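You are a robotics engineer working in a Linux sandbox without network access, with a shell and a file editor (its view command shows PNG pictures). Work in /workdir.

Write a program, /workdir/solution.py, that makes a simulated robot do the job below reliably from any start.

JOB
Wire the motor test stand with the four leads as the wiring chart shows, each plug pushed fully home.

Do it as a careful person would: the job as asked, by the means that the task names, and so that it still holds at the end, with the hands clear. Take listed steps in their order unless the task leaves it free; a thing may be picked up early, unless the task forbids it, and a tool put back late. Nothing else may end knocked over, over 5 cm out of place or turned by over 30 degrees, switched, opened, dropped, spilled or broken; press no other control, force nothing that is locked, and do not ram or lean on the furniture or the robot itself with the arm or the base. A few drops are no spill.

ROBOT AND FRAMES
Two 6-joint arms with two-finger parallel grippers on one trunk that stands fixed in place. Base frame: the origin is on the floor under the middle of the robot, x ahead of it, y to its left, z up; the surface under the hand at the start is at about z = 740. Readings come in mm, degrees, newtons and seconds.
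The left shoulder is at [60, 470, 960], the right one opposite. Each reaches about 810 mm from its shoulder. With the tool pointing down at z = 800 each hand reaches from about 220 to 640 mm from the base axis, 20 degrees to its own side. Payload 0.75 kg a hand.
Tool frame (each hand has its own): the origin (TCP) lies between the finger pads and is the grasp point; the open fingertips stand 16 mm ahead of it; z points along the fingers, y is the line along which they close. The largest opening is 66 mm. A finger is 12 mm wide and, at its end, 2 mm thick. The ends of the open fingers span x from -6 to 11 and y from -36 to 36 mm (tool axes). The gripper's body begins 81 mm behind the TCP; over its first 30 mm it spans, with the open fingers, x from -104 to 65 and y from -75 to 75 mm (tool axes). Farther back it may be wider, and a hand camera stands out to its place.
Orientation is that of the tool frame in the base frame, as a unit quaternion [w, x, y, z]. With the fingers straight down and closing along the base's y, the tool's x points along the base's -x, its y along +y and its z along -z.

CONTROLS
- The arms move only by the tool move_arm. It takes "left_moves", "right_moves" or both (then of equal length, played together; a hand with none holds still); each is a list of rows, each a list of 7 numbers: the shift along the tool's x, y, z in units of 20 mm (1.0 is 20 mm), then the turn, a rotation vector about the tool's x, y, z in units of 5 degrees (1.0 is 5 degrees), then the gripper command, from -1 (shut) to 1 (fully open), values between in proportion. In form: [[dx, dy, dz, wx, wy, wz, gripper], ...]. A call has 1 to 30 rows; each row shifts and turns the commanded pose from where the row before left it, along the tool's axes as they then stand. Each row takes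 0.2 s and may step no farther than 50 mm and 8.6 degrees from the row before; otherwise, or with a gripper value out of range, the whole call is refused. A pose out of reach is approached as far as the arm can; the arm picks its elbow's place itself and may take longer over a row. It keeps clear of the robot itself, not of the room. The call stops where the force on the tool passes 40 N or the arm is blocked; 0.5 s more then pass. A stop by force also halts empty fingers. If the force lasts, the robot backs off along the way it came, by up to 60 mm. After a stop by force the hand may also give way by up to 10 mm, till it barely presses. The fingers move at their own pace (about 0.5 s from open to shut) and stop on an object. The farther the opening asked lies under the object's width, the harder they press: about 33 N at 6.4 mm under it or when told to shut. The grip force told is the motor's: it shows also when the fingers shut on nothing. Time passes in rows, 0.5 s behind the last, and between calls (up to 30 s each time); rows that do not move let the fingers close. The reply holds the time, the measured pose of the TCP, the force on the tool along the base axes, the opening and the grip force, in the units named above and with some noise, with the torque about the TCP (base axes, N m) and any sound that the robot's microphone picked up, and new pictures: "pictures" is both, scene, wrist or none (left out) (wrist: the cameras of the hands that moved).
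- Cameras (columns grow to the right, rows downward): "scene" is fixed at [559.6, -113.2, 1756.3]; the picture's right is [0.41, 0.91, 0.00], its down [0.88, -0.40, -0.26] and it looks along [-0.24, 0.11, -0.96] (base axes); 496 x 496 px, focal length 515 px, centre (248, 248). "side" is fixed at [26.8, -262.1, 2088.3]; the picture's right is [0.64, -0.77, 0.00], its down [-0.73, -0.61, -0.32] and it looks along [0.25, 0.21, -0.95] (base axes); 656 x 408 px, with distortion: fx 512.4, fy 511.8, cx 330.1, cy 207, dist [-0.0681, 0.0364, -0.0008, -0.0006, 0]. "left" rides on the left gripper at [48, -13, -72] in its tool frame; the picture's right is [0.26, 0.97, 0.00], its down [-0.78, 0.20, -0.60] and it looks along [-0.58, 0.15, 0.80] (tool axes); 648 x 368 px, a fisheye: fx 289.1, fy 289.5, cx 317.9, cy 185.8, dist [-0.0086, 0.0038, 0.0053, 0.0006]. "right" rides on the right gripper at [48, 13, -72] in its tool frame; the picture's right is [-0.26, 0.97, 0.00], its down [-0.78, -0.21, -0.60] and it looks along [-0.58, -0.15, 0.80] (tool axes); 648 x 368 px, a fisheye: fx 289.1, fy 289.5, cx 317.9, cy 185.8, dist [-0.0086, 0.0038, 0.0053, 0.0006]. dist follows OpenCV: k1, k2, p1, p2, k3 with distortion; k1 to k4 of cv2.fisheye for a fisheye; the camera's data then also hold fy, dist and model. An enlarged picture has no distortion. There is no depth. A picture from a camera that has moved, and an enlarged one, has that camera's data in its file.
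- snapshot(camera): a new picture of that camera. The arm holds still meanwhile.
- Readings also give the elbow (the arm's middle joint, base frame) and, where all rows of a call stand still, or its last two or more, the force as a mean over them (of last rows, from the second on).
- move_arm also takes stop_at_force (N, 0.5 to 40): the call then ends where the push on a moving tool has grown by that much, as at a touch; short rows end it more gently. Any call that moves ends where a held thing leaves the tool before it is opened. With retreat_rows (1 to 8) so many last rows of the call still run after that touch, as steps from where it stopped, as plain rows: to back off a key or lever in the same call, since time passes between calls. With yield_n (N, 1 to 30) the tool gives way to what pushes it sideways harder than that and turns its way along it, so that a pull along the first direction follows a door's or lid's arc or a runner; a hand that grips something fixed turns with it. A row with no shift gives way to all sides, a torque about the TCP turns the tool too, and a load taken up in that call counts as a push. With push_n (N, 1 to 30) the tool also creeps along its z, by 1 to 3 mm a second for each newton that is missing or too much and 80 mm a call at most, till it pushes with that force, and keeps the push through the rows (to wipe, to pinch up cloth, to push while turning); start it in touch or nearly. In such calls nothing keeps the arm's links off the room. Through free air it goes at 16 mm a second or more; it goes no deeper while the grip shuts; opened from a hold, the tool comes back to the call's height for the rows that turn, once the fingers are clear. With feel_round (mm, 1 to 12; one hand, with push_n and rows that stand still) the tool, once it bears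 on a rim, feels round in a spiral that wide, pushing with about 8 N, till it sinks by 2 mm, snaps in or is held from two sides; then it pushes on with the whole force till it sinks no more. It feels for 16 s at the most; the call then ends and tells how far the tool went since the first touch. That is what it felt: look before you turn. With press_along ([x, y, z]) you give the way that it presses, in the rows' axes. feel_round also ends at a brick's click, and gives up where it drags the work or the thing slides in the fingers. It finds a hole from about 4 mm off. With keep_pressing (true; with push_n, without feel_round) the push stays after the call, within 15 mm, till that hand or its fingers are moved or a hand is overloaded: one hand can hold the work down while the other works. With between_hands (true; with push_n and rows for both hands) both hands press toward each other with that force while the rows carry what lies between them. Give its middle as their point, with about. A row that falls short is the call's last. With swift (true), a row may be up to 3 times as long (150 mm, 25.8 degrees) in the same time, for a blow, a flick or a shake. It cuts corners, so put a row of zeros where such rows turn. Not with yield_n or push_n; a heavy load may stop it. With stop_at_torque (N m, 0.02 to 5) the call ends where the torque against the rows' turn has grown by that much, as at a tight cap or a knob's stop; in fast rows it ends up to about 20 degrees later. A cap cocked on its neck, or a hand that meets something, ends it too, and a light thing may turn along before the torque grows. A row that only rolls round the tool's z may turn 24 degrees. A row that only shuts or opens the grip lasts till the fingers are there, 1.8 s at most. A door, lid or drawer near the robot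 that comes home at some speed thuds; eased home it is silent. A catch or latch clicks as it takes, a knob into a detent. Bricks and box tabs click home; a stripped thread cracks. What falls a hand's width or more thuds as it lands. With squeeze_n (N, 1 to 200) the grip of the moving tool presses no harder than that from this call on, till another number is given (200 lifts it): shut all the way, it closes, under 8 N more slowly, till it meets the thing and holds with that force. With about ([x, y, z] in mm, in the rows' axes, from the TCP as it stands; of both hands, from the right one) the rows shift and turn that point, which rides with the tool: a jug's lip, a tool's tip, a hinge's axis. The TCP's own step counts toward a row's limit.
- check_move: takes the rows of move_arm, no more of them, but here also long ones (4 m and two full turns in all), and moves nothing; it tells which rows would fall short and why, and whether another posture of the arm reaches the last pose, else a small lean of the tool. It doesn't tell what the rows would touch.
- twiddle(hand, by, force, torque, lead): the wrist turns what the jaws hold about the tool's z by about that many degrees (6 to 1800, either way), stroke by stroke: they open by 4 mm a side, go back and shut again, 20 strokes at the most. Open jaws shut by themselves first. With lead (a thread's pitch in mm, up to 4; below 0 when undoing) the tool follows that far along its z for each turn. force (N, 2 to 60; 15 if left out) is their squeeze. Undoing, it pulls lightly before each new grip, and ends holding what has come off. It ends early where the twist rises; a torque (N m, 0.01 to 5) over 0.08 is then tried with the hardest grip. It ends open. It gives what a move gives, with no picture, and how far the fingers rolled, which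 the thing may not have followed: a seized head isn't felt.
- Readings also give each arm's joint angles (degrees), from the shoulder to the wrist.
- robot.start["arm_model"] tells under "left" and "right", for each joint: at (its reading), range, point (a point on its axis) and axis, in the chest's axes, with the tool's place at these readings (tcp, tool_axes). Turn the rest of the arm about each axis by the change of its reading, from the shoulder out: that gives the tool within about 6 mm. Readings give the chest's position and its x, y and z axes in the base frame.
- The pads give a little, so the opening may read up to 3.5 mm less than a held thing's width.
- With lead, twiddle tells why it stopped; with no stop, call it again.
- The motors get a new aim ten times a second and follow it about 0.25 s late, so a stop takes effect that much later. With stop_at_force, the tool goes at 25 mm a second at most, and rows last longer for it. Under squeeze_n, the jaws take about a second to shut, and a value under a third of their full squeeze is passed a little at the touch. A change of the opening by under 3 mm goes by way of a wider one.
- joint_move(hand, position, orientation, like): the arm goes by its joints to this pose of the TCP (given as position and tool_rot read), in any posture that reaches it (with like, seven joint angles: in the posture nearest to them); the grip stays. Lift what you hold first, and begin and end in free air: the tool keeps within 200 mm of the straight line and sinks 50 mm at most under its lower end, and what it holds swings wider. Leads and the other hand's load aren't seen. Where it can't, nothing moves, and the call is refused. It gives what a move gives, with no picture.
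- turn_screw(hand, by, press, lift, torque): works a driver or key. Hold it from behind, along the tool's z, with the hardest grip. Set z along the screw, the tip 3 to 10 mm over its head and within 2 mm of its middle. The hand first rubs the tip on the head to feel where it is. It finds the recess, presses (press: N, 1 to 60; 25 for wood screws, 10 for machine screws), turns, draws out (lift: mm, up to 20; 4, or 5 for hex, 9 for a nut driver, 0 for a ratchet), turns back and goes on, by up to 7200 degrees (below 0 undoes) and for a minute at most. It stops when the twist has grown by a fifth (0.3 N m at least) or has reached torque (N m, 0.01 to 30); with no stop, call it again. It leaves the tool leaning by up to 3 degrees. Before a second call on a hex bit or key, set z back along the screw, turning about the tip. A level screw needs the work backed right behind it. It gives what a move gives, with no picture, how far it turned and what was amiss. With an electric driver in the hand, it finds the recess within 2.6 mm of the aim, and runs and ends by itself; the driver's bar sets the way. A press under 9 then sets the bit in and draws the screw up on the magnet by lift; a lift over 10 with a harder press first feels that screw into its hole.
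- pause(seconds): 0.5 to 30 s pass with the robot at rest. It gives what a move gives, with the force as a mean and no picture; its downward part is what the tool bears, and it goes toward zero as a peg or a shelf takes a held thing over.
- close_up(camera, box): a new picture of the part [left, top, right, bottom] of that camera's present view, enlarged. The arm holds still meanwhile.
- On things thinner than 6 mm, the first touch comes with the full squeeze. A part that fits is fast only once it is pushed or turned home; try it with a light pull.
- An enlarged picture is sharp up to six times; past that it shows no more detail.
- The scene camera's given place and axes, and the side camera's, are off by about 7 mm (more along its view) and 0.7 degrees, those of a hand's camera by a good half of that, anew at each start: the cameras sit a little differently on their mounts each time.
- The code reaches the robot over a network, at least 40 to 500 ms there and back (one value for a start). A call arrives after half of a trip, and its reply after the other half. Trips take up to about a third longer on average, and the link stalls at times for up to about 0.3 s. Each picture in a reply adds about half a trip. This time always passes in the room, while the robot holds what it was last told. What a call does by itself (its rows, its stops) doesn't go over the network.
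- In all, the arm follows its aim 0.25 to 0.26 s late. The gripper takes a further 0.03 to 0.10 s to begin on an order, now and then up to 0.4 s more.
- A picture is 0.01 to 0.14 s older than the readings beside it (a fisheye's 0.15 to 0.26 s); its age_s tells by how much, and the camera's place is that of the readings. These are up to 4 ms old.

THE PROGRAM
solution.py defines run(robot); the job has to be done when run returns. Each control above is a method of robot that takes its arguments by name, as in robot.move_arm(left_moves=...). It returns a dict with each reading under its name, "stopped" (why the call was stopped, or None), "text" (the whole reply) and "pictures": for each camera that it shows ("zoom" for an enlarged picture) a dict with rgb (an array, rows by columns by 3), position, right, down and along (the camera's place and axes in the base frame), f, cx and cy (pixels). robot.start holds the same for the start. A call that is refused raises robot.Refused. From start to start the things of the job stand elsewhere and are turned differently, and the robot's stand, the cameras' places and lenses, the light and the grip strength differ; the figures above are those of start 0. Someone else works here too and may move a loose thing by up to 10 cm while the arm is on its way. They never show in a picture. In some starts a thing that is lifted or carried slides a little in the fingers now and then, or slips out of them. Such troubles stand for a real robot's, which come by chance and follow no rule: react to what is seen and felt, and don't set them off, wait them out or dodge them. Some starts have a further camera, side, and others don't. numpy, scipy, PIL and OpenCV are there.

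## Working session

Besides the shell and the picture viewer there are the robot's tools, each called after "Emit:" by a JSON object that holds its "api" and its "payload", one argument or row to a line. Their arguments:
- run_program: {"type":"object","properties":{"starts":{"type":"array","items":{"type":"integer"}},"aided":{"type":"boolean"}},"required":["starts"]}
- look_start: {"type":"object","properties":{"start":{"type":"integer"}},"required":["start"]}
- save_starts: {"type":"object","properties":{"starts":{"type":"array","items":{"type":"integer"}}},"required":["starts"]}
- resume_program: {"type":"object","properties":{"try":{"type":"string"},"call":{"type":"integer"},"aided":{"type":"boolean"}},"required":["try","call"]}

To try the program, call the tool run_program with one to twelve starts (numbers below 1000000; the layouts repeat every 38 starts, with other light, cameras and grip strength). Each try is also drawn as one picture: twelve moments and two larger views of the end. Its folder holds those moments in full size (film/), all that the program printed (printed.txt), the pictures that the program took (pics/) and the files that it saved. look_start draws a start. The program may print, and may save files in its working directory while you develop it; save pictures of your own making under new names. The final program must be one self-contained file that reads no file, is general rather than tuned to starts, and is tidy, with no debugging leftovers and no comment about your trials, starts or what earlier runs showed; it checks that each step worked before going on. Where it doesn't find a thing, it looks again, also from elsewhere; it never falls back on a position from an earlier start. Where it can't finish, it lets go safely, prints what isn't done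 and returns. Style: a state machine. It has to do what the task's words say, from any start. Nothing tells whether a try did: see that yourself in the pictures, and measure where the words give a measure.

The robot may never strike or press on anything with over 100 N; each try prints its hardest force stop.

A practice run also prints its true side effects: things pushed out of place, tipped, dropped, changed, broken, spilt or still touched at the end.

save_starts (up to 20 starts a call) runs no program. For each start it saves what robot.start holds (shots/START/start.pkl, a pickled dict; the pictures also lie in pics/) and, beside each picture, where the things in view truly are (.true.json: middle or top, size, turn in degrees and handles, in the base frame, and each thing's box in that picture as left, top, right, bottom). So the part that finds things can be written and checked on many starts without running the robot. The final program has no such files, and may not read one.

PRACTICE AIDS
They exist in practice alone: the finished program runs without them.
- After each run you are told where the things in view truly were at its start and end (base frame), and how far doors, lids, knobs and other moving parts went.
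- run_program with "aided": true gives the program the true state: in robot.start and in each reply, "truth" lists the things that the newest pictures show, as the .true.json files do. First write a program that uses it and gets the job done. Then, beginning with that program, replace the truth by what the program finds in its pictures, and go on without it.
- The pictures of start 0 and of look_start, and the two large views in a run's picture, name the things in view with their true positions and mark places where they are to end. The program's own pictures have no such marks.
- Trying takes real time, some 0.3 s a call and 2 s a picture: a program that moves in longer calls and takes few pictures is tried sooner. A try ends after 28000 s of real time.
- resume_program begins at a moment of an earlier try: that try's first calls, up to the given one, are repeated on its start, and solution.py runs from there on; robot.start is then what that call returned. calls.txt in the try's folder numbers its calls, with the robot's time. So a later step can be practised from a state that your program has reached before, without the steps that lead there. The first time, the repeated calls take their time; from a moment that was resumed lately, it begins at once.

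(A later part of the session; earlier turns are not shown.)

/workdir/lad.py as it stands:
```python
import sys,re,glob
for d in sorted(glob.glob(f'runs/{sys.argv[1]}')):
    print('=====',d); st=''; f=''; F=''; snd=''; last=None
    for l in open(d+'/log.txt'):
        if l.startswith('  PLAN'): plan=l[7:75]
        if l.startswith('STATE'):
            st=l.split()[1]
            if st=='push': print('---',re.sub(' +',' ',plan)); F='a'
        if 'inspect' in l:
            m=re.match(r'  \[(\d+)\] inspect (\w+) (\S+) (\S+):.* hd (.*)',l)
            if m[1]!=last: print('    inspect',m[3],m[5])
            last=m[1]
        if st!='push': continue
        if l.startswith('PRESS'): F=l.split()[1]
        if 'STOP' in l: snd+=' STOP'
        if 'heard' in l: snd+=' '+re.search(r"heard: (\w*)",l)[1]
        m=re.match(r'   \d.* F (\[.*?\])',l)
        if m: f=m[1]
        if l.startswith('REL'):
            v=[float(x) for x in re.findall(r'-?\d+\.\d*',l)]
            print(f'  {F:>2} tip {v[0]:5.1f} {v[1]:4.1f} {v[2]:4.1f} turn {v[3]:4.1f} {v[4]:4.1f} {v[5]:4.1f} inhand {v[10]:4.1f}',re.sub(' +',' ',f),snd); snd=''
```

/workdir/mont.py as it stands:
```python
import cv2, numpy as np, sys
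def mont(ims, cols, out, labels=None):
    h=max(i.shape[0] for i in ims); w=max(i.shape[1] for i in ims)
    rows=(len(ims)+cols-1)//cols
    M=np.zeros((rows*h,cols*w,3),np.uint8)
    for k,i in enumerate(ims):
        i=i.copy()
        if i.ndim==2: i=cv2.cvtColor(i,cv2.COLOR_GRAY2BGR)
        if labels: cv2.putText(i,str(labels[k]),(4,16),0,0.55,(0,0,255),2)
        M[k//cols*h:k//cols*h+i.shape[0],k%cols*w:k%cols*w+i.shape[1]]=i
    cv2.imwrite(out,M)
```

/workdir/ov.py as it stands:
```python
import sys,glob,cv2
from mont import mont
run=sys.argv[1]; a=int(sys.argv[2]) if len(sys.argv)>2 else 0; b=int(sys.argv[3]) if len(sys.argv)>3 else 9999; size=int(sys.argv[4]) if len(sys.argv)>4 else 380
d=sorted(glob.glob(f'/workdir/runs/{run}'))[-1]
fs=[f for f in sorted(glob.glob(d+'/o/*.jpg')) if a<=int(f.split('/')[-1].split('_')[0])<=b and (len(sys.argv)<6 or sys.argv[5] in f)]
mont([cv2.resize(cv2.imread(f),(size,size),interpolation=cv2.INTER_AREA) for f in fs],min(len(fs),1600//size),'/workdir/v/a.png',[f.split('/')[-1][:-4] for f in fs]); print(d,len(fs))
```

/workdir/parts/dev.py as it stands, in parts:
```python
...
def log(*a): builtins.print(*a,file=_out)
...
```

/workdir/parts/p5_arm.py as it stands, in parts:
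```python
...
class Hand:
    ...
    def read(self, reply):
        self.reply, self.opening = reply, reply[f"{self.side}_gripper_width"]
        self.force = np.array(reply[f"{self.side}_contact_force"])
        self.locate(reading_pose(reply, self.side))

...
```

```bash
cd /workdir; python lad.py 021_start2 | cut -c1-100 | awk '/^---/{c++} c==3||c==4' | head -26; awk '/^   42[3-9]|^   43[0-9]/{p=1} /^   443/{p=0} p' runs/021_start2/log.txt | grep -v "  plan" | cut -c1-150; python lad.py '021_start*' | grep -E "^   (a|0|2|4) " | awk '$1=="a"{n++; if(n%2==0) printf "\n%s %s %s", $3,$4,$5} $1=="0"&&!z{printf " | %s %s %s",$3,$4,$5} $1=="2"{printf " | %s",$3} $1=="4"{printf " | %s",$3}' | cut -c1-60 | paste - -
```

```text
--- orange [ 422. -302. 742.] -> motor 0 right direct st -17 op 35 dep 
   a tip -11.3  5.1 -0.0 turn  0.0  0.3  0.3 inhand  1.4 [-9.5 2.3 2.3] 
   a tip  -0.9  1.5 -1.7 turn  0.0  0.3 -0.1 inhand  1.4 [-12.4 -6.7 3.8] 
   0 tip  -0.9  1.9 -2.3 turn -0.0  0.4  0.0 inhand  1.4 [-2.3 2.2 0.4] 
   2 tip  -0.9  2.1 -2.6 turn  0.1  0.3  0.2 inhand  1.4 [-4.9 0.5 0.6] 
   4 tip  -0.9  2.1 -2.7 turn -0.0  0.1  0.3 inhand  1.4 [-4.3 3.5 1.6] 
   6 tip  -0.9  2.1 -2.6 turn -0.1 -0.1  0.1 inhand  1.4 [-7.1 1.9 2.8] 
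   0 tip  -0.9  2.2 -3.0 turn -0.0 -0.2  0.2 inhand  1.4 [2.1 3.5 0.6] 
--- orange [ 422. -302. 742.] -> motor 0 right direct st -17 op 35 dep 
   a tip -13.9  1.4  2.4 turn  0.3 -0.3  0.3 inhand  1.4 [ 8.2 7.8 -6.1] 
   a tip  -0.5 -0.5 -1.4 turn  0.1  0.1  0.0 inhand  1.4 [-11.2 -7.9 3.8] 
   0 tip   1.4  0.1  0.0 turn -0.1 -0.7 -0.4 inhand  0.5 [-11.4 -8.3 3.2] 
   2 tip   3.0  0.1  0.1 turn  0.1 -0.3 -0.0 inhand  0.4 [-11.5 -6.7 3.2] 
   4 tip   5.4  0.1  0.1 turn -0.1  0.0  0.1 inhand  0.4 [-11.1 -7.1 3.6] 
   6 tip   6.6  0.1  0.2 turn  0.0 -0.0  0.2 inhand  0.3 [-18.7 -8.7 4.7] 
   8 tip   9.6  0.1  0.1 turn  0.0 -0.3  0.6 inhand  0.4 [-18.2 -8. 4.5]  snap
  10 tip  11.3  0.1  0.1 turn  0.0 -0.3  0.4 inhand  0.4 [-21.1 -7.4 6.7] 
  12 tip  11.3  0.1  0.1 turn -0.0 -0.2  0.4 inhand  0.4 [-27.3 -8.8 6.1] 
  15 tip  11.4  0.1  0.1 turn -0.1 -0.1  0.0 inhand  0.3 [-27.8 -8.8 8. ] 
  18 tip  11.4  0.1  0.1 turn -0.3 -0.0 -0.1 inhand  0.3 [1.7 1.7 1.9]  STOP
   0 tip  11.4  0.1  0.1 turn -0.1  0.1 -0.1 inhand  0.2 [-1.2 1.2 5.7] 
    inspect 0.46 -0.7 [-0.2  0.2]
   427.4 r at [ 278.4 -399.7  878.3] 17 err [ 2.8 -0.3  2.1] F [ 1.4 -0.3  4.1] w 52.0 g 0.0  
   428.8 r at [ 276.  -398.9  797.6] 4 err [0.4 0.4 1.4] F [1.7 0.5 4.3] w 52.0 g 0.1  
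  [161] green 1.00: share 0.87 n 302 cost 0.2 [ 270.9 -423.6  742.4] hd -89.4 [-0.1  0.9]
   430.1 r at [ 275.6 -399.1  796.5] 1 err [0.1 0.2 0.3] F [ 1.7 -0.4  3.6] w 37.0 g 0.1  
   431.1 r at [ 270.4 -400.1  769.8] 2 err [-0.2  1.   1.4] F [ 2.  -0.3  4.3] w 37.0 g 0.1  
   432.0 r at [ 270.7 -400.6  755.8] 1 err [0.1 0.6 1.4] F [-0.1  2.3 18.3] w 37.5 g 1.6  
  [162] green 1.00: share 0.87 n 308 cost 0.0 [ 270.6 -424.2  744.6] hd -89.2 [-0.1  0.6]
   433.1 r at [ 270.5 -400.5  755.9] 1 err [ 0.2  1.2 -0.6] F [0.4 3.6 6.6] w 37.0 g 0.3  
GRASP error [-1.19  0.18 -0.62]
   434.1 r at [ 267.9 -400.4  755.6] 1 err [-2.4  1.3 -0.9] F [-2.3  2.9  8.5] w 22.0 g 24.2  
STATE carry
   435.4 r at [ 270.7 -393.5  814.3] 3 err [ 2.9 -3.  -3.3] F [-0.5 -1.3 -5.6] w 0.0 g 18.3  
STATE let_go
   436.4 r at [ 270.  -392.6  814.9] 1 err [ 2.2 -2.1 -2.7] F [-1.3 -1.4 -6.5] w 37.0 g 0.0  
   437.8 r at [ 269.7 -394.   889.7] 4 err [-0.3 -1.4 -0.3] F [ 0.2 -0.6 -5.4] w 37.0 g 0.1  
STATE approach
   441.8 r at [ 296.8 -398.7  935.3] 17 err [-1.  -0.6 -1.1] F [ 0.   1.2 -5.8] w 66.0 g 0.1  
  [163] green 0.95: share 0.95 n 159 cost 0.1 [ 277.5 -418.1  744.2] hd -90.2 [ 0.  -0.8]
STATE choose
  PLAN green [ 278. -401.  744.] -> motor 1 right direct st -17 op 37 dep 3.3 roll 0 tilt 20 yaw 0 hind 0.0 cost 0.0 post -1.0 close
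STATE grasp
   446.3 r at [ 279.2 -394.6  882.5] 17 err [1.6 1.  1.8] F [ 0.  -1.7  2.6] w 52.0 g 0.1  
   447.7 r at [ 278.8 -393.8  801.6] 4 err [1.2 1.8 0.9] F [0.9 0.5 3.8] w 52.0 g 0.1  
  [164] green 0.99: share 0.87 n 293 cost 0.1 [ 272.6 -421.5  742.1] hd -90.5 [-0.2  0.8]
   449.0 r at [ 278.4 -393.9  800.4] 1 err [ 0.8  1.7 -0.3] F [0.4 0.5 2.9] w 37.0 g 0.0  
   450.1 r at [ 274.  -397.8  769.7] 2 err [1.2 1.2 1.6] F [0.9 1.6 3.7] w 37.0 g 0.1  
   450.9 r at [ 272.6 -398.8  755.5] 1 err [-0.2  0.2  1.4] F [ 0.3  2.6 13.2] w 37.2 g 0.5  
  [165] green 1.00: share 0.86 n 311 cost 0.0 [ 271.5 -422.3  744.8] hd -90.6 [-0.3  0.8]
   452.0 r at [ 272.6 -398.8  755.7] 1 err [ 0.8  1.1 -1.1] F [2.8 5.3 3.1] w 37.2 g 0.6  
GRASP error [-1.07  0.81 -1.1 ]
   453.0 r at [ 270.9 -399.1  755.8] 1 err [-0.9  0.8 -1. ] F [1.1 2.8 1.3] w 22.0 g 24.1  
STATE carry
   454.3 r at [ 270.7 -392.2  815. ] 3 err [-0.2 -3.1 -2.8] F [ 0.6 -0.5 -7.1] w 22.0 g 23.8  
  [166] held: share 0.83 n 253 cost 0.0 [ 270.1 -415.8  804.6] hd -91.4 [0.  0.7]
HELD [-0.32  1.   -0.1 ] [ 0.26 -0.07  1.23]
   459.0 r at [ 405.3 -281.3  819.8] 19 err [-1.7  0.  -0.3] F [-7.6 -3.3  2.3] w 22.0 g 24.0  
STATE align
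  [167] both: share 0.86 n 202 cost 0.0 [ 428.6 -281.7  809.4] hd -1.2 [-0.4  0.3]
  [167] both: share 0.99 n 122 cost 0.0 [ 482.2 -221.2  774.4] hd -0.8 [0.3 0.2]
REL [-42.83  -1.1   35.12] [-0.68  0.16 -0.42] held [-17.7   -0.22  17.64] [-0.22  1.01 -0.53]
   460.5 r at [ 422.3 -281.4  784.6] 2 err [-2.2 -0.9  0.2] F [-6.2 -2.5  4.6] w 22.0 g 23.9  
   461.3 r at [ 441.2 -281.3  784. ] 1 err [ 0.6 -0.6 -0.4] F [-5.8 -4.5  3.2] w 22.0 g 24.8  
STATE push
  [168] both: share 0.84 n 245 cost 0.0 [ 464.6 -281.8  774. ] hd -0.9 [ 0.4 -0.2]
  [168] both: share 1.00 n 193 cost 0.0 [ 484.7 -223.4  774.6] hd -0.8 [0.4 0.1]
REL [-9.27  1.31 -0.13] [ 0.08 -0.35 -0.1 ] held [-17.75  -0.22  17.54] [-0.27  0.81 -0.5 ]
   462.4 r at [ 448.3 -280.9  784.1] 1 err [-1.7  2.1 -0.3] F [-9.2 -3.1  4.5] w 22.0 g 24.2  
  [169] both: share 0.88 n 246 cost 0.0 [ 471.5 -281.3  773.9] hd -0.9 [ 0.2 -0.3]
  [169] both: share 1.00 n 173 cost 0.0 [ 482.1 -222.5  774.5] hd -0.8 [0.3 0.4]
REL [ 0.09  1.01 -0.27] [-0.12 -0.64 -0.18] held [-17.74  -0.25  17.46] [-0.36  0.44 -0.55]
LEAD [-1.01  0.78 -0.74  0.1  -0.26 -0.89] q [ 30.58  25.37 116.06 -26.91  22.65  54.51]
PRESS 0
   464.1 r at [ 448.9 -281.2  784.3] 4 err [-0.8  1.  -0.3] F [-12.2  -4.2   5. ] w 22.0 g 24.0  
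  [170] both: share 0.88 n 245 cost 0.0 [ 471.6 -281.6  774. ] hd -0.8 [0.5 0.6]
  [170] both: share 1.00 n 173 cost 0.0 [ 482.2 -222.7  774.4] hd -0.8 [0.3 0.2]
REL [ 0.24  0.92 -0.16] [ 0.14  0.36 -0.07] held [-17.73  -0.25  17.51] [-0.37  0.5  -0.56]
   dlead [-0.07  0.02 -0.06 -0.4   0.06  0.17]
PRESS 2
   465.8 r at [ 451.1 -282.2  784.4] 4 err [1.3 0.1 0. ] F [-9.  -2.9  7. ] w 22.0 g 23.9  
  [171] both: share 0.84 n 246 cost 0.0 [ 474.4 -282.5  773.9] hd -0.3 [0.1 0.2]
  [171] both: share 1.00 n 171 cost 0.0 [ 482.2 -222.7  774.3] hd -0.7 [0.3 0.2]
REL [ 2.89  0.12 -0.16] [-0.18  0.01  0.41] held [-17.72  -0.25  17.54] [-0.41  0.55 -0.56]
   dlead [-0.16 -0.27  0.14 -0.43 -0.29  0.88]
PRESS 4
   467.5 r at [ 453.2 -282.4  784.4] 4 err [ 0.5 -0.   0.1] F [-15.   -3.7   4.4] w 22.0 g 23.8  
  [172] both: share 0.83 n 245 cost 0.0 [ 475.9 -282.4  774.4] hd -0.4 [0.5 0.1]
  [172] both: share 1.00 n 171 cost 0.0 [ 482.1 -222.6  774.7] hd -0.8 [0.3 0.2]
REL [4.62 0.15 0.06] [ 0.24 -0.13  0.46] held [-17.79  -0.2   17.43] [-0.33  0.27 -0.46]
   dlead [-0.46 -0.12 -0.29 -1.17 -0.42  1.08]
PRESS 6
   469.2 r at [ 454.5 -282.2  784.1] 4 err [ 0.3  0.1 -0.5] F [-17.2  -5.8   4.4] w 22.0 g 23.8  
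  [173] both: share 0.82 n 244 cost 0.0 [ 477.3 -282.5  773.9] hd -0.6 [0.3 0.1]
  [173] both: share 0.99 n 171 cost 0.0 [ 482.3 -222.6  774.2] hd -0.7 [0.3 0.2]
REL [5.74 0.13 0.05] [ 0.03 -0.09  0.08] held [-17.78  -0.21  17.44] [-0.33  0.31 -0.47]
   dlead [-0.89 -0.28 -0.63 -0.5  -0.4   0.13]
PRESS 8
   471.0 r at [ 458.1 -282.6  784.5] 4 err [ 2.5 -0.2  0.3] F [-15.7  -4.8   6.5] w 22.0 g 24.0  ['heard: snap']
  [174] both: share 0.75 n 245 cost 0.0 [ 480.9 -282.6  774.2] hd -0.2 [ 0.6 -0. ]
  [174] both: share 0.99 n 165 cost 0.0 [ 482.  -222.8  774.5] hd -0.6 [0.3 0.2]
REL [9.47 0.26 0.06] [ 0.27 -0.22  0.39] held [-17.76  -0.17  17.39] [-0.22  0.28 -0.43]
   dlead [-0.92 -0.41 -0.5  -1.38 -0.61  1.31]
PRESS 10
   472.7 r at [ 459.5 -282.4  784.4] 4 err [ 0.2  0.3 -0.1] F [-21.2  -4.7   9.6] w 22.0 g 24.0  
  [175] both: share 0.72 n 238 cost 0.0 [ 482.5 -282.4  774. ] hd -0.3 [ 0.5 -0. ]
  [175] both: share 0.97 n 164 cost 0.0 [ 482.5 -222.7  774.4] hd -0.6 [0.4 0.2]
REL [10.58  0.3   0.08] [ 0.16 -0.23  0.31] held [-17.82  -0.17  17.35] [-0.21  0.13 -0.4 ]
   dlead [-1.46 -0.38 -0.99 -1.22 -0.87  0.49]
PRESS 12
   474.4 r at [ 459.5 -282.4  784.4] 4 err [-0.2  0.1  0.2] F [-26.5  -5.4   9.1] w 22.0 g 24.6  
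  [176] both: share 0.73 n 243 cost 0.0 [ 482.4 -282.5  774. ] hd -0.4 [0.6 0.1]
  [176] both: share 0.98 n 163 cost 0.0 [ 482.4 -222.7  774.3] hd -0.6 [0.4 0.2]
REL [10.58  0.29  0.05] [ 0.23 -0.14  0.2 ] held [-17.79  -0.18  17.34] [-0.2   0.12 -0.42]
   dlead [-1.79 -0.35 -1.35 -1.36 -1.01  0.4 ]
PRESS 15
   476.1 r at [ 459.9 -282.6  784.1] 4 err [ 0.2  0.1 -0.1] F [-29.6  -5.4  12.7] w 22.0 g 24.0  
  [177] both: share 0.75 n 243 cost 0.0 [ 482.5 -282.6  773.8] hd -0.5 [ 0.7 -0.1]
  [177] both: share 0.98 n 163 cost 0.0 [ 482.5 -222.9  774.2] hd -0.6 [0.3 0.2]
REL [10.59  0.28  0.04] [ 0.41 -0.36  0.1 ] held [-17.74  -0.18  17.14] [-0.16 -0.3  -0.42]
   dlead [-2.15 -0.53 -1.48 -2.28 -1.53  0.91]
PRESS 18
   477.8 r at [ 460.1 -282.7  784.1] 4 err [ 0.1  0.1 -0. ] F [-36.6  -7.1   8.8] w 22.0 g 24.2  
  [178] both: share 0.76 n 246 cost 0.0 [ 482.5 -282.8  773.9] hd -0.3 [ 0.7 -0.1]
  [178] both: share 0.98 n 163 cost 0.0 [ 482.5 -223.1  774.3] hd -0.5 [0.4 0.3]
REL [10.62  0.3   0.04] [ 0.37 -0.37  0.28] held [-17.69  -0.22  17.  ] [-0.12 -0.52 -0.57]
   dlead [-2.6  -0.54 -1.99 -2.34 -1.58  1.02]
PRESS 0
   479.6 r at [ 459.8 -282.4  784.4] 4 err [-0.3  0.5  0.2] F [-12.5  -4.4   7.7] w 22.0 g 24.2  
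  [179] both: share 0.74 n 248 cost 0.0 [ 482.2 -282.6  774.1] hd -0.5 [0.6 0.3]
  [179] both: share 0.99 n 164 cost 0.0 [ 482.3 -222.9  774.4] hd -0.5 [0.3 0.2]
REL [10.53  0.27  0.02] [0.28 0.08 0.04] held [-17.68  -0.22  16.97] [-0.13 -0.58 -0.6 ]
   dlead [ 0.08  0.07 -0.06 -0.62  0.17  0.62]
STATE release
   480.9 r at [ 461.5 -284.2  783.6] 1 err [ 1.4 -1.2 -0.5] F [-9.  -3.5  3.5] w 37.0 g 0.1  
	-2.8 -0.7 -0.4 | 1.2 -1.0 -0.1 | 2.6 | 3.7 | 11.2 -0.2 -0.2
0.0 0.6 -0.3 | 1.7 0.1 -0.3 | 3.0 | 4.0 | 11.7 -0.7 -0.3	-0.9 1.5 -1.7 | -0.9 1.9 -2.3 | -0.9 | -0.9 | -0.9 2.2 -3.0
-0.5 -0.5 -1.4 | 1.4 0.1 0.0 | 3.0 | 5.4 | 11.4 0.1 0.1	-2.4 -1.5 -1.2 | 0.7 -0.2 0.3 | 2.3 | 5.0 | 11.1 0.7 0.2
-1.7 -0.1 -0.2 | 0.1 -0.3 0.1 | 1.8 | 2.8 | 11.1 -0.2 0.4	-0.1 0.2 -0.2 | 1.7 -0.1 0.2 | 2.4 | 5.4 | 11.2 -0.4 0.1
-0.3 -0.1 0.4 | 1.6 0.2 0.2 | 2.8 | 4.8 | 10.6 4.3 0.1	0.1 1.0 -0.3 | 0.2 0.9 -0.2 | 2.9 | 4.6 | 10.5 0.3 0.0
0.5 -1.2 -0.8 | 1.9 -0.6 -0.4 | 3.1 | 5.5 | 11.4 -0.5 -0.3	-1.5 -0.1 -1.0 | 1.4 -0.2 -0.2 | 2.3 | 3.7 | 11.8 4.4 -0.6
0.1 -0.2 0.4 | 1.5 -0.1 0.2 | 4.7 | 5.5 | 11.2 0.2 0.2	-1.5 1.4 -0.5 | 0.1 1.3 -0.7 | 0.1 | 3.2 | 11.3 0.1 0.1
-1.0 -0.4 -1.4 | 0.8 -0.0 0.3 | 1.6 | 2.6 | 11.0 -0.2 0.3	-0.5 1.4 -0.0 | 1.3 -0.3 0.0 | 2.1 | 4.4 | 11.2 -0.5 0.1
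0.1 -1.2 -0.3 | 1.1 -0.3 0.0 | 1.9 | 4.2 | 10.5 0.2 0.0	-2.5 -1.5 0.0 | -0.6 -0.1 0.1 | 1.2 | 3.3
0.6 -0.5 0.4 | 1.7 -0.8 -0.2 | 2.3 | 3.9 | 11.2 -0.3 -0.1	-0.2 0.3 -0.7 | 1.8 0.3 -0.3 | 2.9 | 4.1 | 11.5 -0.1 -0.2
-0.6 0.5 -0.1 | 1.4 0.2 0.1 | 2.2 | 4.7 | 10.8 0.1 0.3	-0.2 -1.2 -0.4 | 2.2 -0.5 0.2 | 3.1 | 4.8 | 10.7 0.1 0.3
-0.9 -1.4 -0.7 | 1.0 -0.9 0.2 | 2.4 | 3.2 | 11.2 -0.7 0.3	-1.0 0.2 -0.4 | 1.1 0.3 0.2 | 2.1 | 4.3 | 11.1 -0.2 0.2
0.0 0.4 -0.1 | 0.6 0.7 -0.1 | 1.2 | 3.1 | 10.6 0.1 -0.0	-1.4 -0.7 -0.9 | -0.1 -1.4 -0.5 | 0.1 | 3.1 | 11.1 -1.7 0.2
-0.7 -0.9 0.2 | 0.3 0.7 -0.2 | 2.9 | 4.7 | 11.3 0.1 0.1	-1.9 1.4 -0.3 | 0.2 0.0 -0.9 | 2.1 | 4.0 | 10.5 0.2 0.4
-2.1 -2.3 -1.3 | -1.3 -1.4 -1.4 | 1.3 | 2.5 | 11.2 0.0 0.3	-1.4 -0.5 -0.1 | 0.4 0.5 -0.2 | 1.0 | 4.6 | 10.6 0.3 -0.0
-1.2 -0.4 -0.1 | 0.5 0.1 0.2 | 2.0 | 4.3 | 10.5 0.2 0.1	
```

```bash
cd /workdir; for k in 2 6; do python - <<E
import re
L=open('runs/021_start$k/log.txt').read().split('\n')
for i,l in enumerate(L):
    if l.startswith('REL'):
        v=[float(x) for x in re.findall(r'-?\d+\.\d*',l)]
        if v[0]>2 and abs(v[1])>2: print($k,L[i-1][:100],v[:3])
E
done; python ov.py 021_start6 50 60 400
```

```text
2   [155] both: share 0.98 n 182 cost 0.1 [487.7  94.1 775.1] hd 0.1 [-0.3  0.6] [10.48, 4.25, 0.16]
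2   [156] both: share 0.98 n 183 cost 0.0 [488.   94.2 774.9] hd 0.1 [-0.3  0.6] [10.65, 4.28, 0.07]
2   [157] both: share 0.98 n 183 cost 0.0 [487.7  94.6 775. ] hd 0.0 [-0.3  0.6] [10.66, 4.28, 0.04]
2   [158] both: share 0.98 n 183 cost 0.0 [487.3  94.6 775. ] hd 0.1 [-0.3  0.6] [10.61, 4.3, 0.08]
6   [54] both: share 0.95 n 128 cost 0.0 [484.2 101.1 776.1] hd 1.0 [-0.2  0.3] [5.77, 4.89, -0.46]
6   [55] both: share 0.96 n 125 cost 0.0 [484.4 101.  776.2] hd 1.0 [-0.2  0.3] [7.46, 4.33, -0.5]
6   [56] both: share 0.95 n 120 cost 0.0 [484.3 101.  776.3] hd 1.0 [-0.2  0.4] [11.9, 4.48, -0.56]
6   [57] both: share 0.94 n 120 cost 0.0 [484.7 101.  776. ] hd 1.1 [-0.2  0.4] [11.88, 4.58, -0.59]
6   [58] both: share 0.94 n 117 cost 0.0 [485.1 101.1 776. ] hd 1.3 [-0.3  0.4] [11.91, 4.63, -0.62]
6   [59] both: share 0.95 n 117 cost 0.0 [485.2 101.1 775.7] hd 1.3 [-0.1  0.4] [11.92, 4.51, -0.58]
6   [60] both: share 0.93 n 117 cost 0.0 [484.7 101.1 775.9] hd 1.2 [-0.2  0.4] [11.82, 4.36, -0.63]
/workdir/runs/021_start6 11
```

View /workdir/v/a.png

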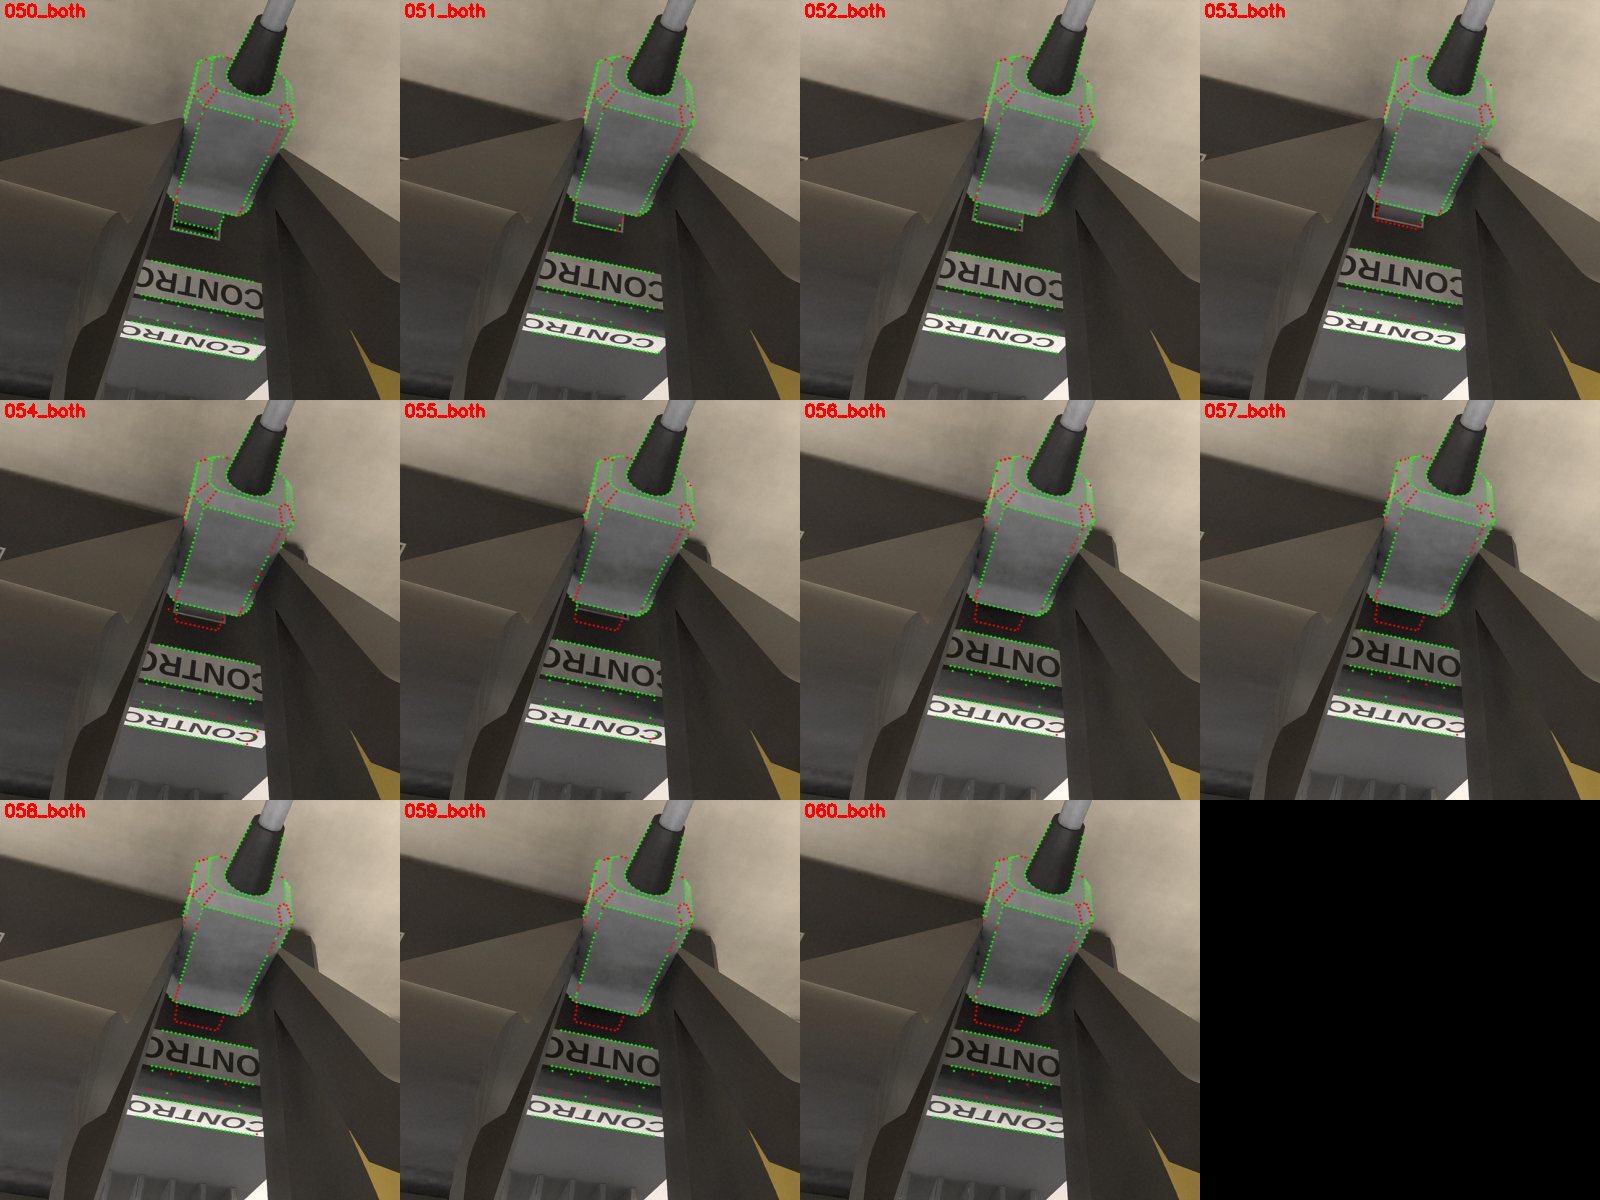

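```bash
cd /workdir; ls; wc -l parts/*.py; cat mk.sh; cat parts/dev.py
```

```text
base.py
caldev.py
calfin.py
calplug.py
cover.py
dv.py
e1.py
e2.py
e3.py
e4.py
e5.py
geo.py
kin.py
lad.py
mk.sh
mont.py
moves020.pkl
ov.py
parts
parts_old1
parts_old2
pics
pics020.pkl
pushes.py
runs
seqs.pkl
shots
solution.py
start0
summ.py
t.py
t1.py
t2.py
t3.py
t4.py
t5.py
t6.py
t7.py
t8.py
v
   33 parts/dev.py
  117 parts/p1_geometry.py
  111 parts/p2_models.py
  218 parts/p3_fit.py
  120 parts/p4_find.py
  215 parts/p5_arm.py
  176 parts/p6_plan.py
  388 parts/p7_job.py
 1378 total
#!/bin/bash
# mk.sh exp.py : development build
cd /workdir; python - "$@" <<'P'
import sys,glob
parts=[open(f).read() for f in sorted(glob.glob('parts/p[0-9]*.py'))]
s='\n\n'.join(parts)+'\n\n'+open('parts/dev.py').read()
for f in sys.argv[1:]: s+='\n\n'+open(f).read()
s+='\n_run=run\ndef run(robot):\n    try: _run(robot)\n    except Cap: print("capped")\n    finally: save()\n'
open('solution.py','w').write(s)
P
import pickle, time, os
np.set_printoptions(precision=2, suppress=True, linewidth=170)
LOG, MOVES, SHOWN = [], [], [0]
import builtins
_out=open('log.txt','w',buffering=1)
def log(*a): builtins.print(*a,file=_out)
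def keep(hand, data, picture):
    picture.index = len(LOG)
    LOG.append(dict(jpg=cv2.imencode('.jpg', data['rgb'],[cv2.IMWRITE_JPEG_QUALITY,97,cv2.IMWRITE_JPEG_SAMPLING_FACTOR,cv2.IMWRITE_JPEG_SAMPLING_FACTOR_444])[1], f=data['f'], cx=data['cx'], cy=data['cy'], tool=picture.tool, mount=hand.mount, w=hand.opening, white=hand.white, side=hand.side, q=hand.joints, t=hand.reply['clock'], fits=[]))
CAP=[900]
class Cap(BaseException): pass
def note(hand, n):
    r = hand.reply
    err = hand.tool[:3, 3] - hand.wanted[:3, 3] if hasattr(hand, 'wanted') else 0
    MOVES.append(dict(side=hand.side, q=hand.joints, cmd=hand.command.copy(), F=hand.force, M=np.array(r[hand.side + '_torque']), t=r['clock'], text=r['text'], tag=getattr(hand,'tag',None)))
    extra = [l[:170] for l in r['text'].split('\n') if not l.startswith(('left_', 'right_', 'clock', 'chest', 'stop')) and 'joints allow' not in l]
    log(f"   {r['clock']:.1f} {hand.side[0]} at", hand.tool[:3, 3].round(1), n, 'err', np.round(err,1), 'F', hand.force, 'w', hand.opening, 'g', r[hand.side + '_grip_force'], 'STOP '+r['stopped'][:90] if r['stopped'] else '', extra or '')
    if r['clock'] > CAP[0]: raise Cap
def show(picture, fits, tag):
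    fits = fits if isinstance(fits, list) else [fits]
    im = (255 * (picture.rgb[..., ::-1] / 255) ** .8).astype(np.uint8).copy()
    for fit in fits:
        if fit is None: continue
        LOG[picture.index]['fits'].append((tag, fit.frame, fit.share()))
        for p, c in zip(fit.marks.pixels, fit.confirmed):
            cv2.circle(im, (int(p[0] * 16), int(p[1] * 16)), 20, (0, 255, 0) if c > .5 else (0, 0, 255), -1, cv2.LINE_AA, 4)
        if tag not in ('survey',): log(f'  [{picture.index}] {tag}: share {fit.share():.2f} n {len(fit.confirmed)} cost {fit.cost:.1f}', fit.frame[:3, 3].round(1), 'hd %.1f' % heading(fit.frame), turn_of(pose(turn=-heading(fit.frame) * Z) @ fit.frame)[:2].round(1))
    os.makedirs('o', exist_ok=True); cv2.imwrite(f'o/{picture.index:03d}_{tag.replace(" ", "_")}.jpg', im)
def log_plans(job, best):
    for (plug,socket,_),g in job.plans.items():
        log('  PLAN' if g is not None and g is best else '  plan', plug.colour, plug.middle.round(), '->', socket.device[:5], socket.setbacks, 'none' if g is None else f'{g.hand.side} {"direct" if g.direct else "SHIFT"} st {g.station} op {g.opening} dep {g.depth:.1f} roll {g.roll} tilt {g.tilt} yaw {g.yaw} hind {g.hindrance:.1f} cost {g.cost:.1f} post {job.postponement(g):.1f} {"close" if plug.close else ""}')
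def save():
    pickle.dump((LOG, MOVES), open('log.pkl', 'wb'))
```

```bash
cd /workdir; cat parts/p5_arm.py
```

```text
# ---------------------------------------------------------------------------- arms

DOWN = pose(turn=180 * Y)


def reading_pose(reply, side):
    w, x, y, z = reply[f"{side}_tool_rot"]
    return pose(reply[f"{side}_position"], Rotation.from_quat([x, y, z, w]).as_rotvec(degrees=True))


def camera_pose(data):
    axes = np.array([data["right"], data["down"], data["along"]]).T
    return pose(data["position"], Rotation.from_matrix(axes).as_rotvec(degrees=True))


def tool_pose(position, yaw=0.0, tilt=0.0):
    """A hand that points down, leaning its fingers by tilt toward the direction yaw."""
    return pose(position, yaw * Z) @ pose(turn=-tilt * Y) @ DOWN


def view_pose(centre, distance, yaw, tilt):
    """A hand whose camera sees this point just clear of the fingertips."""
    return tool_pose(centre, yaw, tilt) @ pose([0.22 * distance - 48, 0, 72 - distance])


def between(start, end, step, turn_step):
    """The poses along the straight way from start to end, without the first."""
    shift, turn = end[:3, 3] - start[:3, 3], turn_of(inv(start) @ end)
    count = int(max(1, np.ceil(norm(shift) / step), np.ceil(norm(turn) / turn_step)))
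    return [moved(start @ pose(turn=turn * k / count), shift * k / count) for k in range(1, count + 1)]


class Chain:
    """An arm's six joints, and the way from their angles to the tool's pose and back."""

    USED = [0, 1, 3, 4, 5, 6]

    def __init__(self, start, side):
        model, chest = start["arm_model"][side], np.array(start["chest position"])
        self.home, self.limits = np.array(model["at"])[self.USED], np.array(model["range"])[self.USED]
        self.points, self.axes = np.array(model["point"])[self.USED] + chest, unit(np.array(model["axis"])[self.USED])
        self.tool = pose(model["tcp"] + chest, Rotation.from_matrix(np.array(model["tool_axes"]).T).as_rotvec(degrees=True))
        self.shoulder, elbow, _, wrist = self.points[1:5]
        self.wrist, self.length = place(inv(self.tool), wrist), norm(elbow - self.shoulder) + norm(wrist - elbow)

    def forward(self, joints):
        """The tool's pose, and how it changes with each joint."""
        turns = Rotation.from_rotvec(self.axes * (joints - self.home)[:, None], degrees=True).as_matrix()
        frame, axes, points = np.eye(4), np.empty((6, 3)), np.empty((6, 3))
        for k, (turn, point) in enumerate(zip(turns, self.points)):
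            axes[k], points[k] = frame[:3, :3] @ self.axes[k], frame[:3, :3] @ point + frame[:3, 3]
            frame[:3, :3] = frame[:3, :3] @ turn
            frame[:3, 3] = points[k] - frame[:3, :3] @ point
        frame = frame @ self.tool
        return frame, np.r_[np.radians(np.cross(axes, frame[:3, 3] - points)).T, axes.T]

    def solve(self, target, joints):
        """The joint angles near these that give the pose, or None."""
        for _ in range(25):
            frame, rates = self.forward(joints)
            error = np.r_[target[:3, 3] - frame[:3, 3], turn_of(target @ inv(frame))]
            if np.abs(error).max() < 0.01:
                return joints
            step = np.linalg.solve(rates.T @ rates + 1e-3 * np.eye(6), rates.T @ error)
            joints = joints + step * min(1, 20 / np.abs(step).max())
        return None

    def spare_reach(self, target):
        """How much farther the wrist could go from the shoulder."""
        return self.length - norm(place(target, self.wrist) - self.shoulder)

    def bearing(self, point):
        x, y, _ = point - self.shoulder
        return np.degrees(np.arctan2(y, x))

    def posture(self, target):
        """Joint angles for this pose, with the elbow up and well within all limits, or None."""
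        if self.spare_reach(target) < 6:
            return None
        swing = self.bearing(place(target, self.wrist)) - self.bearing(self.points[4])
        twist = heading(target) - heading(self.tool) - swing
        joints = self.solve(target, self.home + np.array([swing, 0, 0, 0, 0, wrapped(twist)]) * self.axes[:, 2].round())
        if joints is None:
            return None
        joints = wrapped(joints)
        return joints if np.all(np.abs(joints - self.limits.mean(axis=1)) < np.ptp(self.limits, axis=1) / 2 - 8) else None

    def drawn_in(self, target):
        """The pose, brought toward the shoulder as far as needed to be in easy reach."""
        inward = unit((self.shoulder - place(target, self.wrist)) * (1, 1, 0))
        for _ in range(3):
            target = moved(target, inward * max(0, 10 - self.spare_reach(target)))
        return target

    def dead_band(self, joints):
        """How far friction lets each joint trail its command; it grows as the arm reaches out."""
        lever = np.degrees(abs(self.forward(joints)[1][2, 1]))
        return np.array([0.0005 * lever, 0.00135 * lever, 0.33, 0.03, 0.03, 0.1])


class Hand:
    """One arm with its gripper and camera. Its joints and poses are the readings, corrected by the offsets."""

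    STIFFNESS = np.radians([70, 265, 220, 35, 60, 10])
    """Newton metres for each degree that a joint's command leads it."""

    def __init__(self, robot, side):
        self.robot, self.side, self.sign = robot, side, 1 if side == "left" else -1
        self.chain, self.lens = Chain(robot.start, side), robot.start["pictures"][side]
        self.mount = self.given_mount = inv(reading_pose(robot.start, side)) @ camera_pose(self.lens)
        self.offsets, self.friction_lead, self.grip, self.white = np.zeros(6), np.zeros(6), 1.0, np.full(3, 170.0)
        self.read(robot.start)
        self.command = self.joints

    def correct(self, offsets):
        self.command, self.offsets = self.command + offsets - self.offsets, offsets
        self.read(self.reply)

    def read(self, reply):
        self.reply, self.opening = reply, reply[f"{self.side}_gripper_width"]
        self.force = np.array(reply[f"{self.side}_contact_force"])
        self.locate(reading_pose(reply, self.side))

    def locate(self, tool_as_read):
        angles = np.array(self.reply[f"{self.side}_joint angles"])[Chain.USED]
        solved = self.chain.solve(tool_as_read, angles)
        self.joints = (angles if solved is None else solved) + self.offsets
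        self.tool = self.chain.forward(self.joints)[0]

    def send(self, commands):
        """Steps the command through these joint angles. False if the move was stopped."""
        poses = [self.chain.forward(joints - self.offsets)[0] for joints in (self.command, *commands)]
        poses = poses[:1] + [each for start, end in zip(poses, poses[1:]) for each in between(start, end, 48, 8.3)]
        steps = [inv(start) @ end for start, end in zip(poses, poses[1:])]
        rows = [[*(step[:3, 3] / 20).tolist(), *(turn_of(step) / 5).tolist(), self.grip] for step in steps]
        self.command = commands[-1]
        for first in range(0, len(rows), 30):
            self.read(self.robot.move_arm(**{f"{self.side}_moves": rows[first:first + 30]}))
            note(self, len(rows))  # dev
            if self.reply["stopped"]:
                self.command, self.friction_lead = self.joints, np.zeros(6)
                return False
        return True

    def follow(self, path):
        """Takes the arm through these joint angles, leading each joint by its sag and its dead band."""
        joints, sag, commands = self.joints, self.command - self.joints - self.friction_lead, []
        for goal in path:
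            change = goal - joints
            self.friction_lead = np.where(np.abs(change) > 0.03, self.chain.dead_band(goal) * np.sign(change), self.friction_lead)
            rates = self.chain.forward(joints + change / 2)[1]
            count = max(norm(rates[:3] @ change) / 40, norm(rates[3:] @ change) / 7, np.abs(change).max() / 8)
            commands += list(np.linspace(joints, goal, int(count) + 2)[1:] + self.friction_lead + sag)
            joints = goal
        self.wanted = self.chain.forward(joints)[0]  # dev
        return bool(commands) and self.send(commands)

    def move(self, *targets):
        """Goes through these poses in straight lines."""
        waypoints = [each for start, end in zip((self.tool, *targets), targets) for each in between(start, end, 24, 6)]
        return self.follow([joints for joints in map(self.chain.posture, waypoints) if joints is not None])

    def swing(self, target):
        """Goes by the joints to a pose in free air, or as near to it as the arm reaches."""
        joints = self.chain.posture(self.chain.drawn_in(target))
        return joints is not None and self.follow([joints])

    def press(self, target, lead, force, point):
        """Aims at a pose nearby, and presses with this force at this point.

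        The joints differ in stiffness, so each one's command leads by what its share of the force
        needs, on top of the lead that it had in free air.
        """
        joints, rates = self.chain.solve(target, self.joints), self.chain.forward(self.joints)[1]
        if joints is None:
            return False
        torques = (np.degrees(rates[:3].T @ force) + rates[3:].T @ np.cross(point - self.tool[:3, 3], force)) / 1000
        self.wanted = target  # dev
        command = joints + lead + torques / self.STIFFNESS
        return self.send([(self.command + command) / 2, command, command, command])

    def set_opening(self, opening):
        """Sets the opening that the fingers take during the next move."""
        self.grip = float(2 * opening / FULL_OPENING - 1)

    def open_to(self, opening):
        self.set_opening(opening)
        return self.send([self.command])

    def look(self, centre, radius):
        """An enlarged picture of what lies within the radius of this point."""
        rim = place(inv(self.tool @ self.mount), centre) + np.c_[outline_of([2 * radius], 12), np.zeros(12)]
        angle = np.arctan2(norm(rim[:, :2], axis=1), rim[:, 2])
        pixels = unit(rim[:, :2]) * angle[:, None] * self.lens["f"] + (self.lens["cx"], self.lens["cy"])
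        size = np.array(self.lens["rgb"].shape[1::-1])
        box = [*np.clip(pixels.min(axis=0), 0, size - 40), *np.clip(pixels.max(axis=0), 40, size)]
        reply = self.robot.close_up(camera=self.side, box=[int(each) for each in box])
        data = reply["pictures"]["zoom"]
        "heard" in reply["text"] and log("NOTE in close_up", reply["text"][-80:].replace("\n", " "))  # dev
        self.locate(camera_pose(data) @ inv(self.given_mount))
        picture = Picture(data, self.tool, self.mount, self.opening, self.white)
        keep(self, data, picture)  # dev
        return picture

    def find_fingers(self):
        """Finds where the camera truly sits on the hand, from the outline of the open fingers."""
        picture = self.look(place(self.tool, 5 * Z), 55)
        fits = [fit_edges(picture, finger_edges, start, picture.tool, picture.camera, [5, 5, 5, 0.4, 0.4, 0.4], [16, 9, 5, 4])
                for start in match_outline(picture, finger_edges, picture.tool, 110)]
        fit = max(fits, key=Fit.share, default=None)
        show(picture, fit, "fingers")  # dev
        if fit is None or fit.share() < 0.6:
            return False
        self.mount = inv(fit.frame) @ picture.camera
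        return True
```

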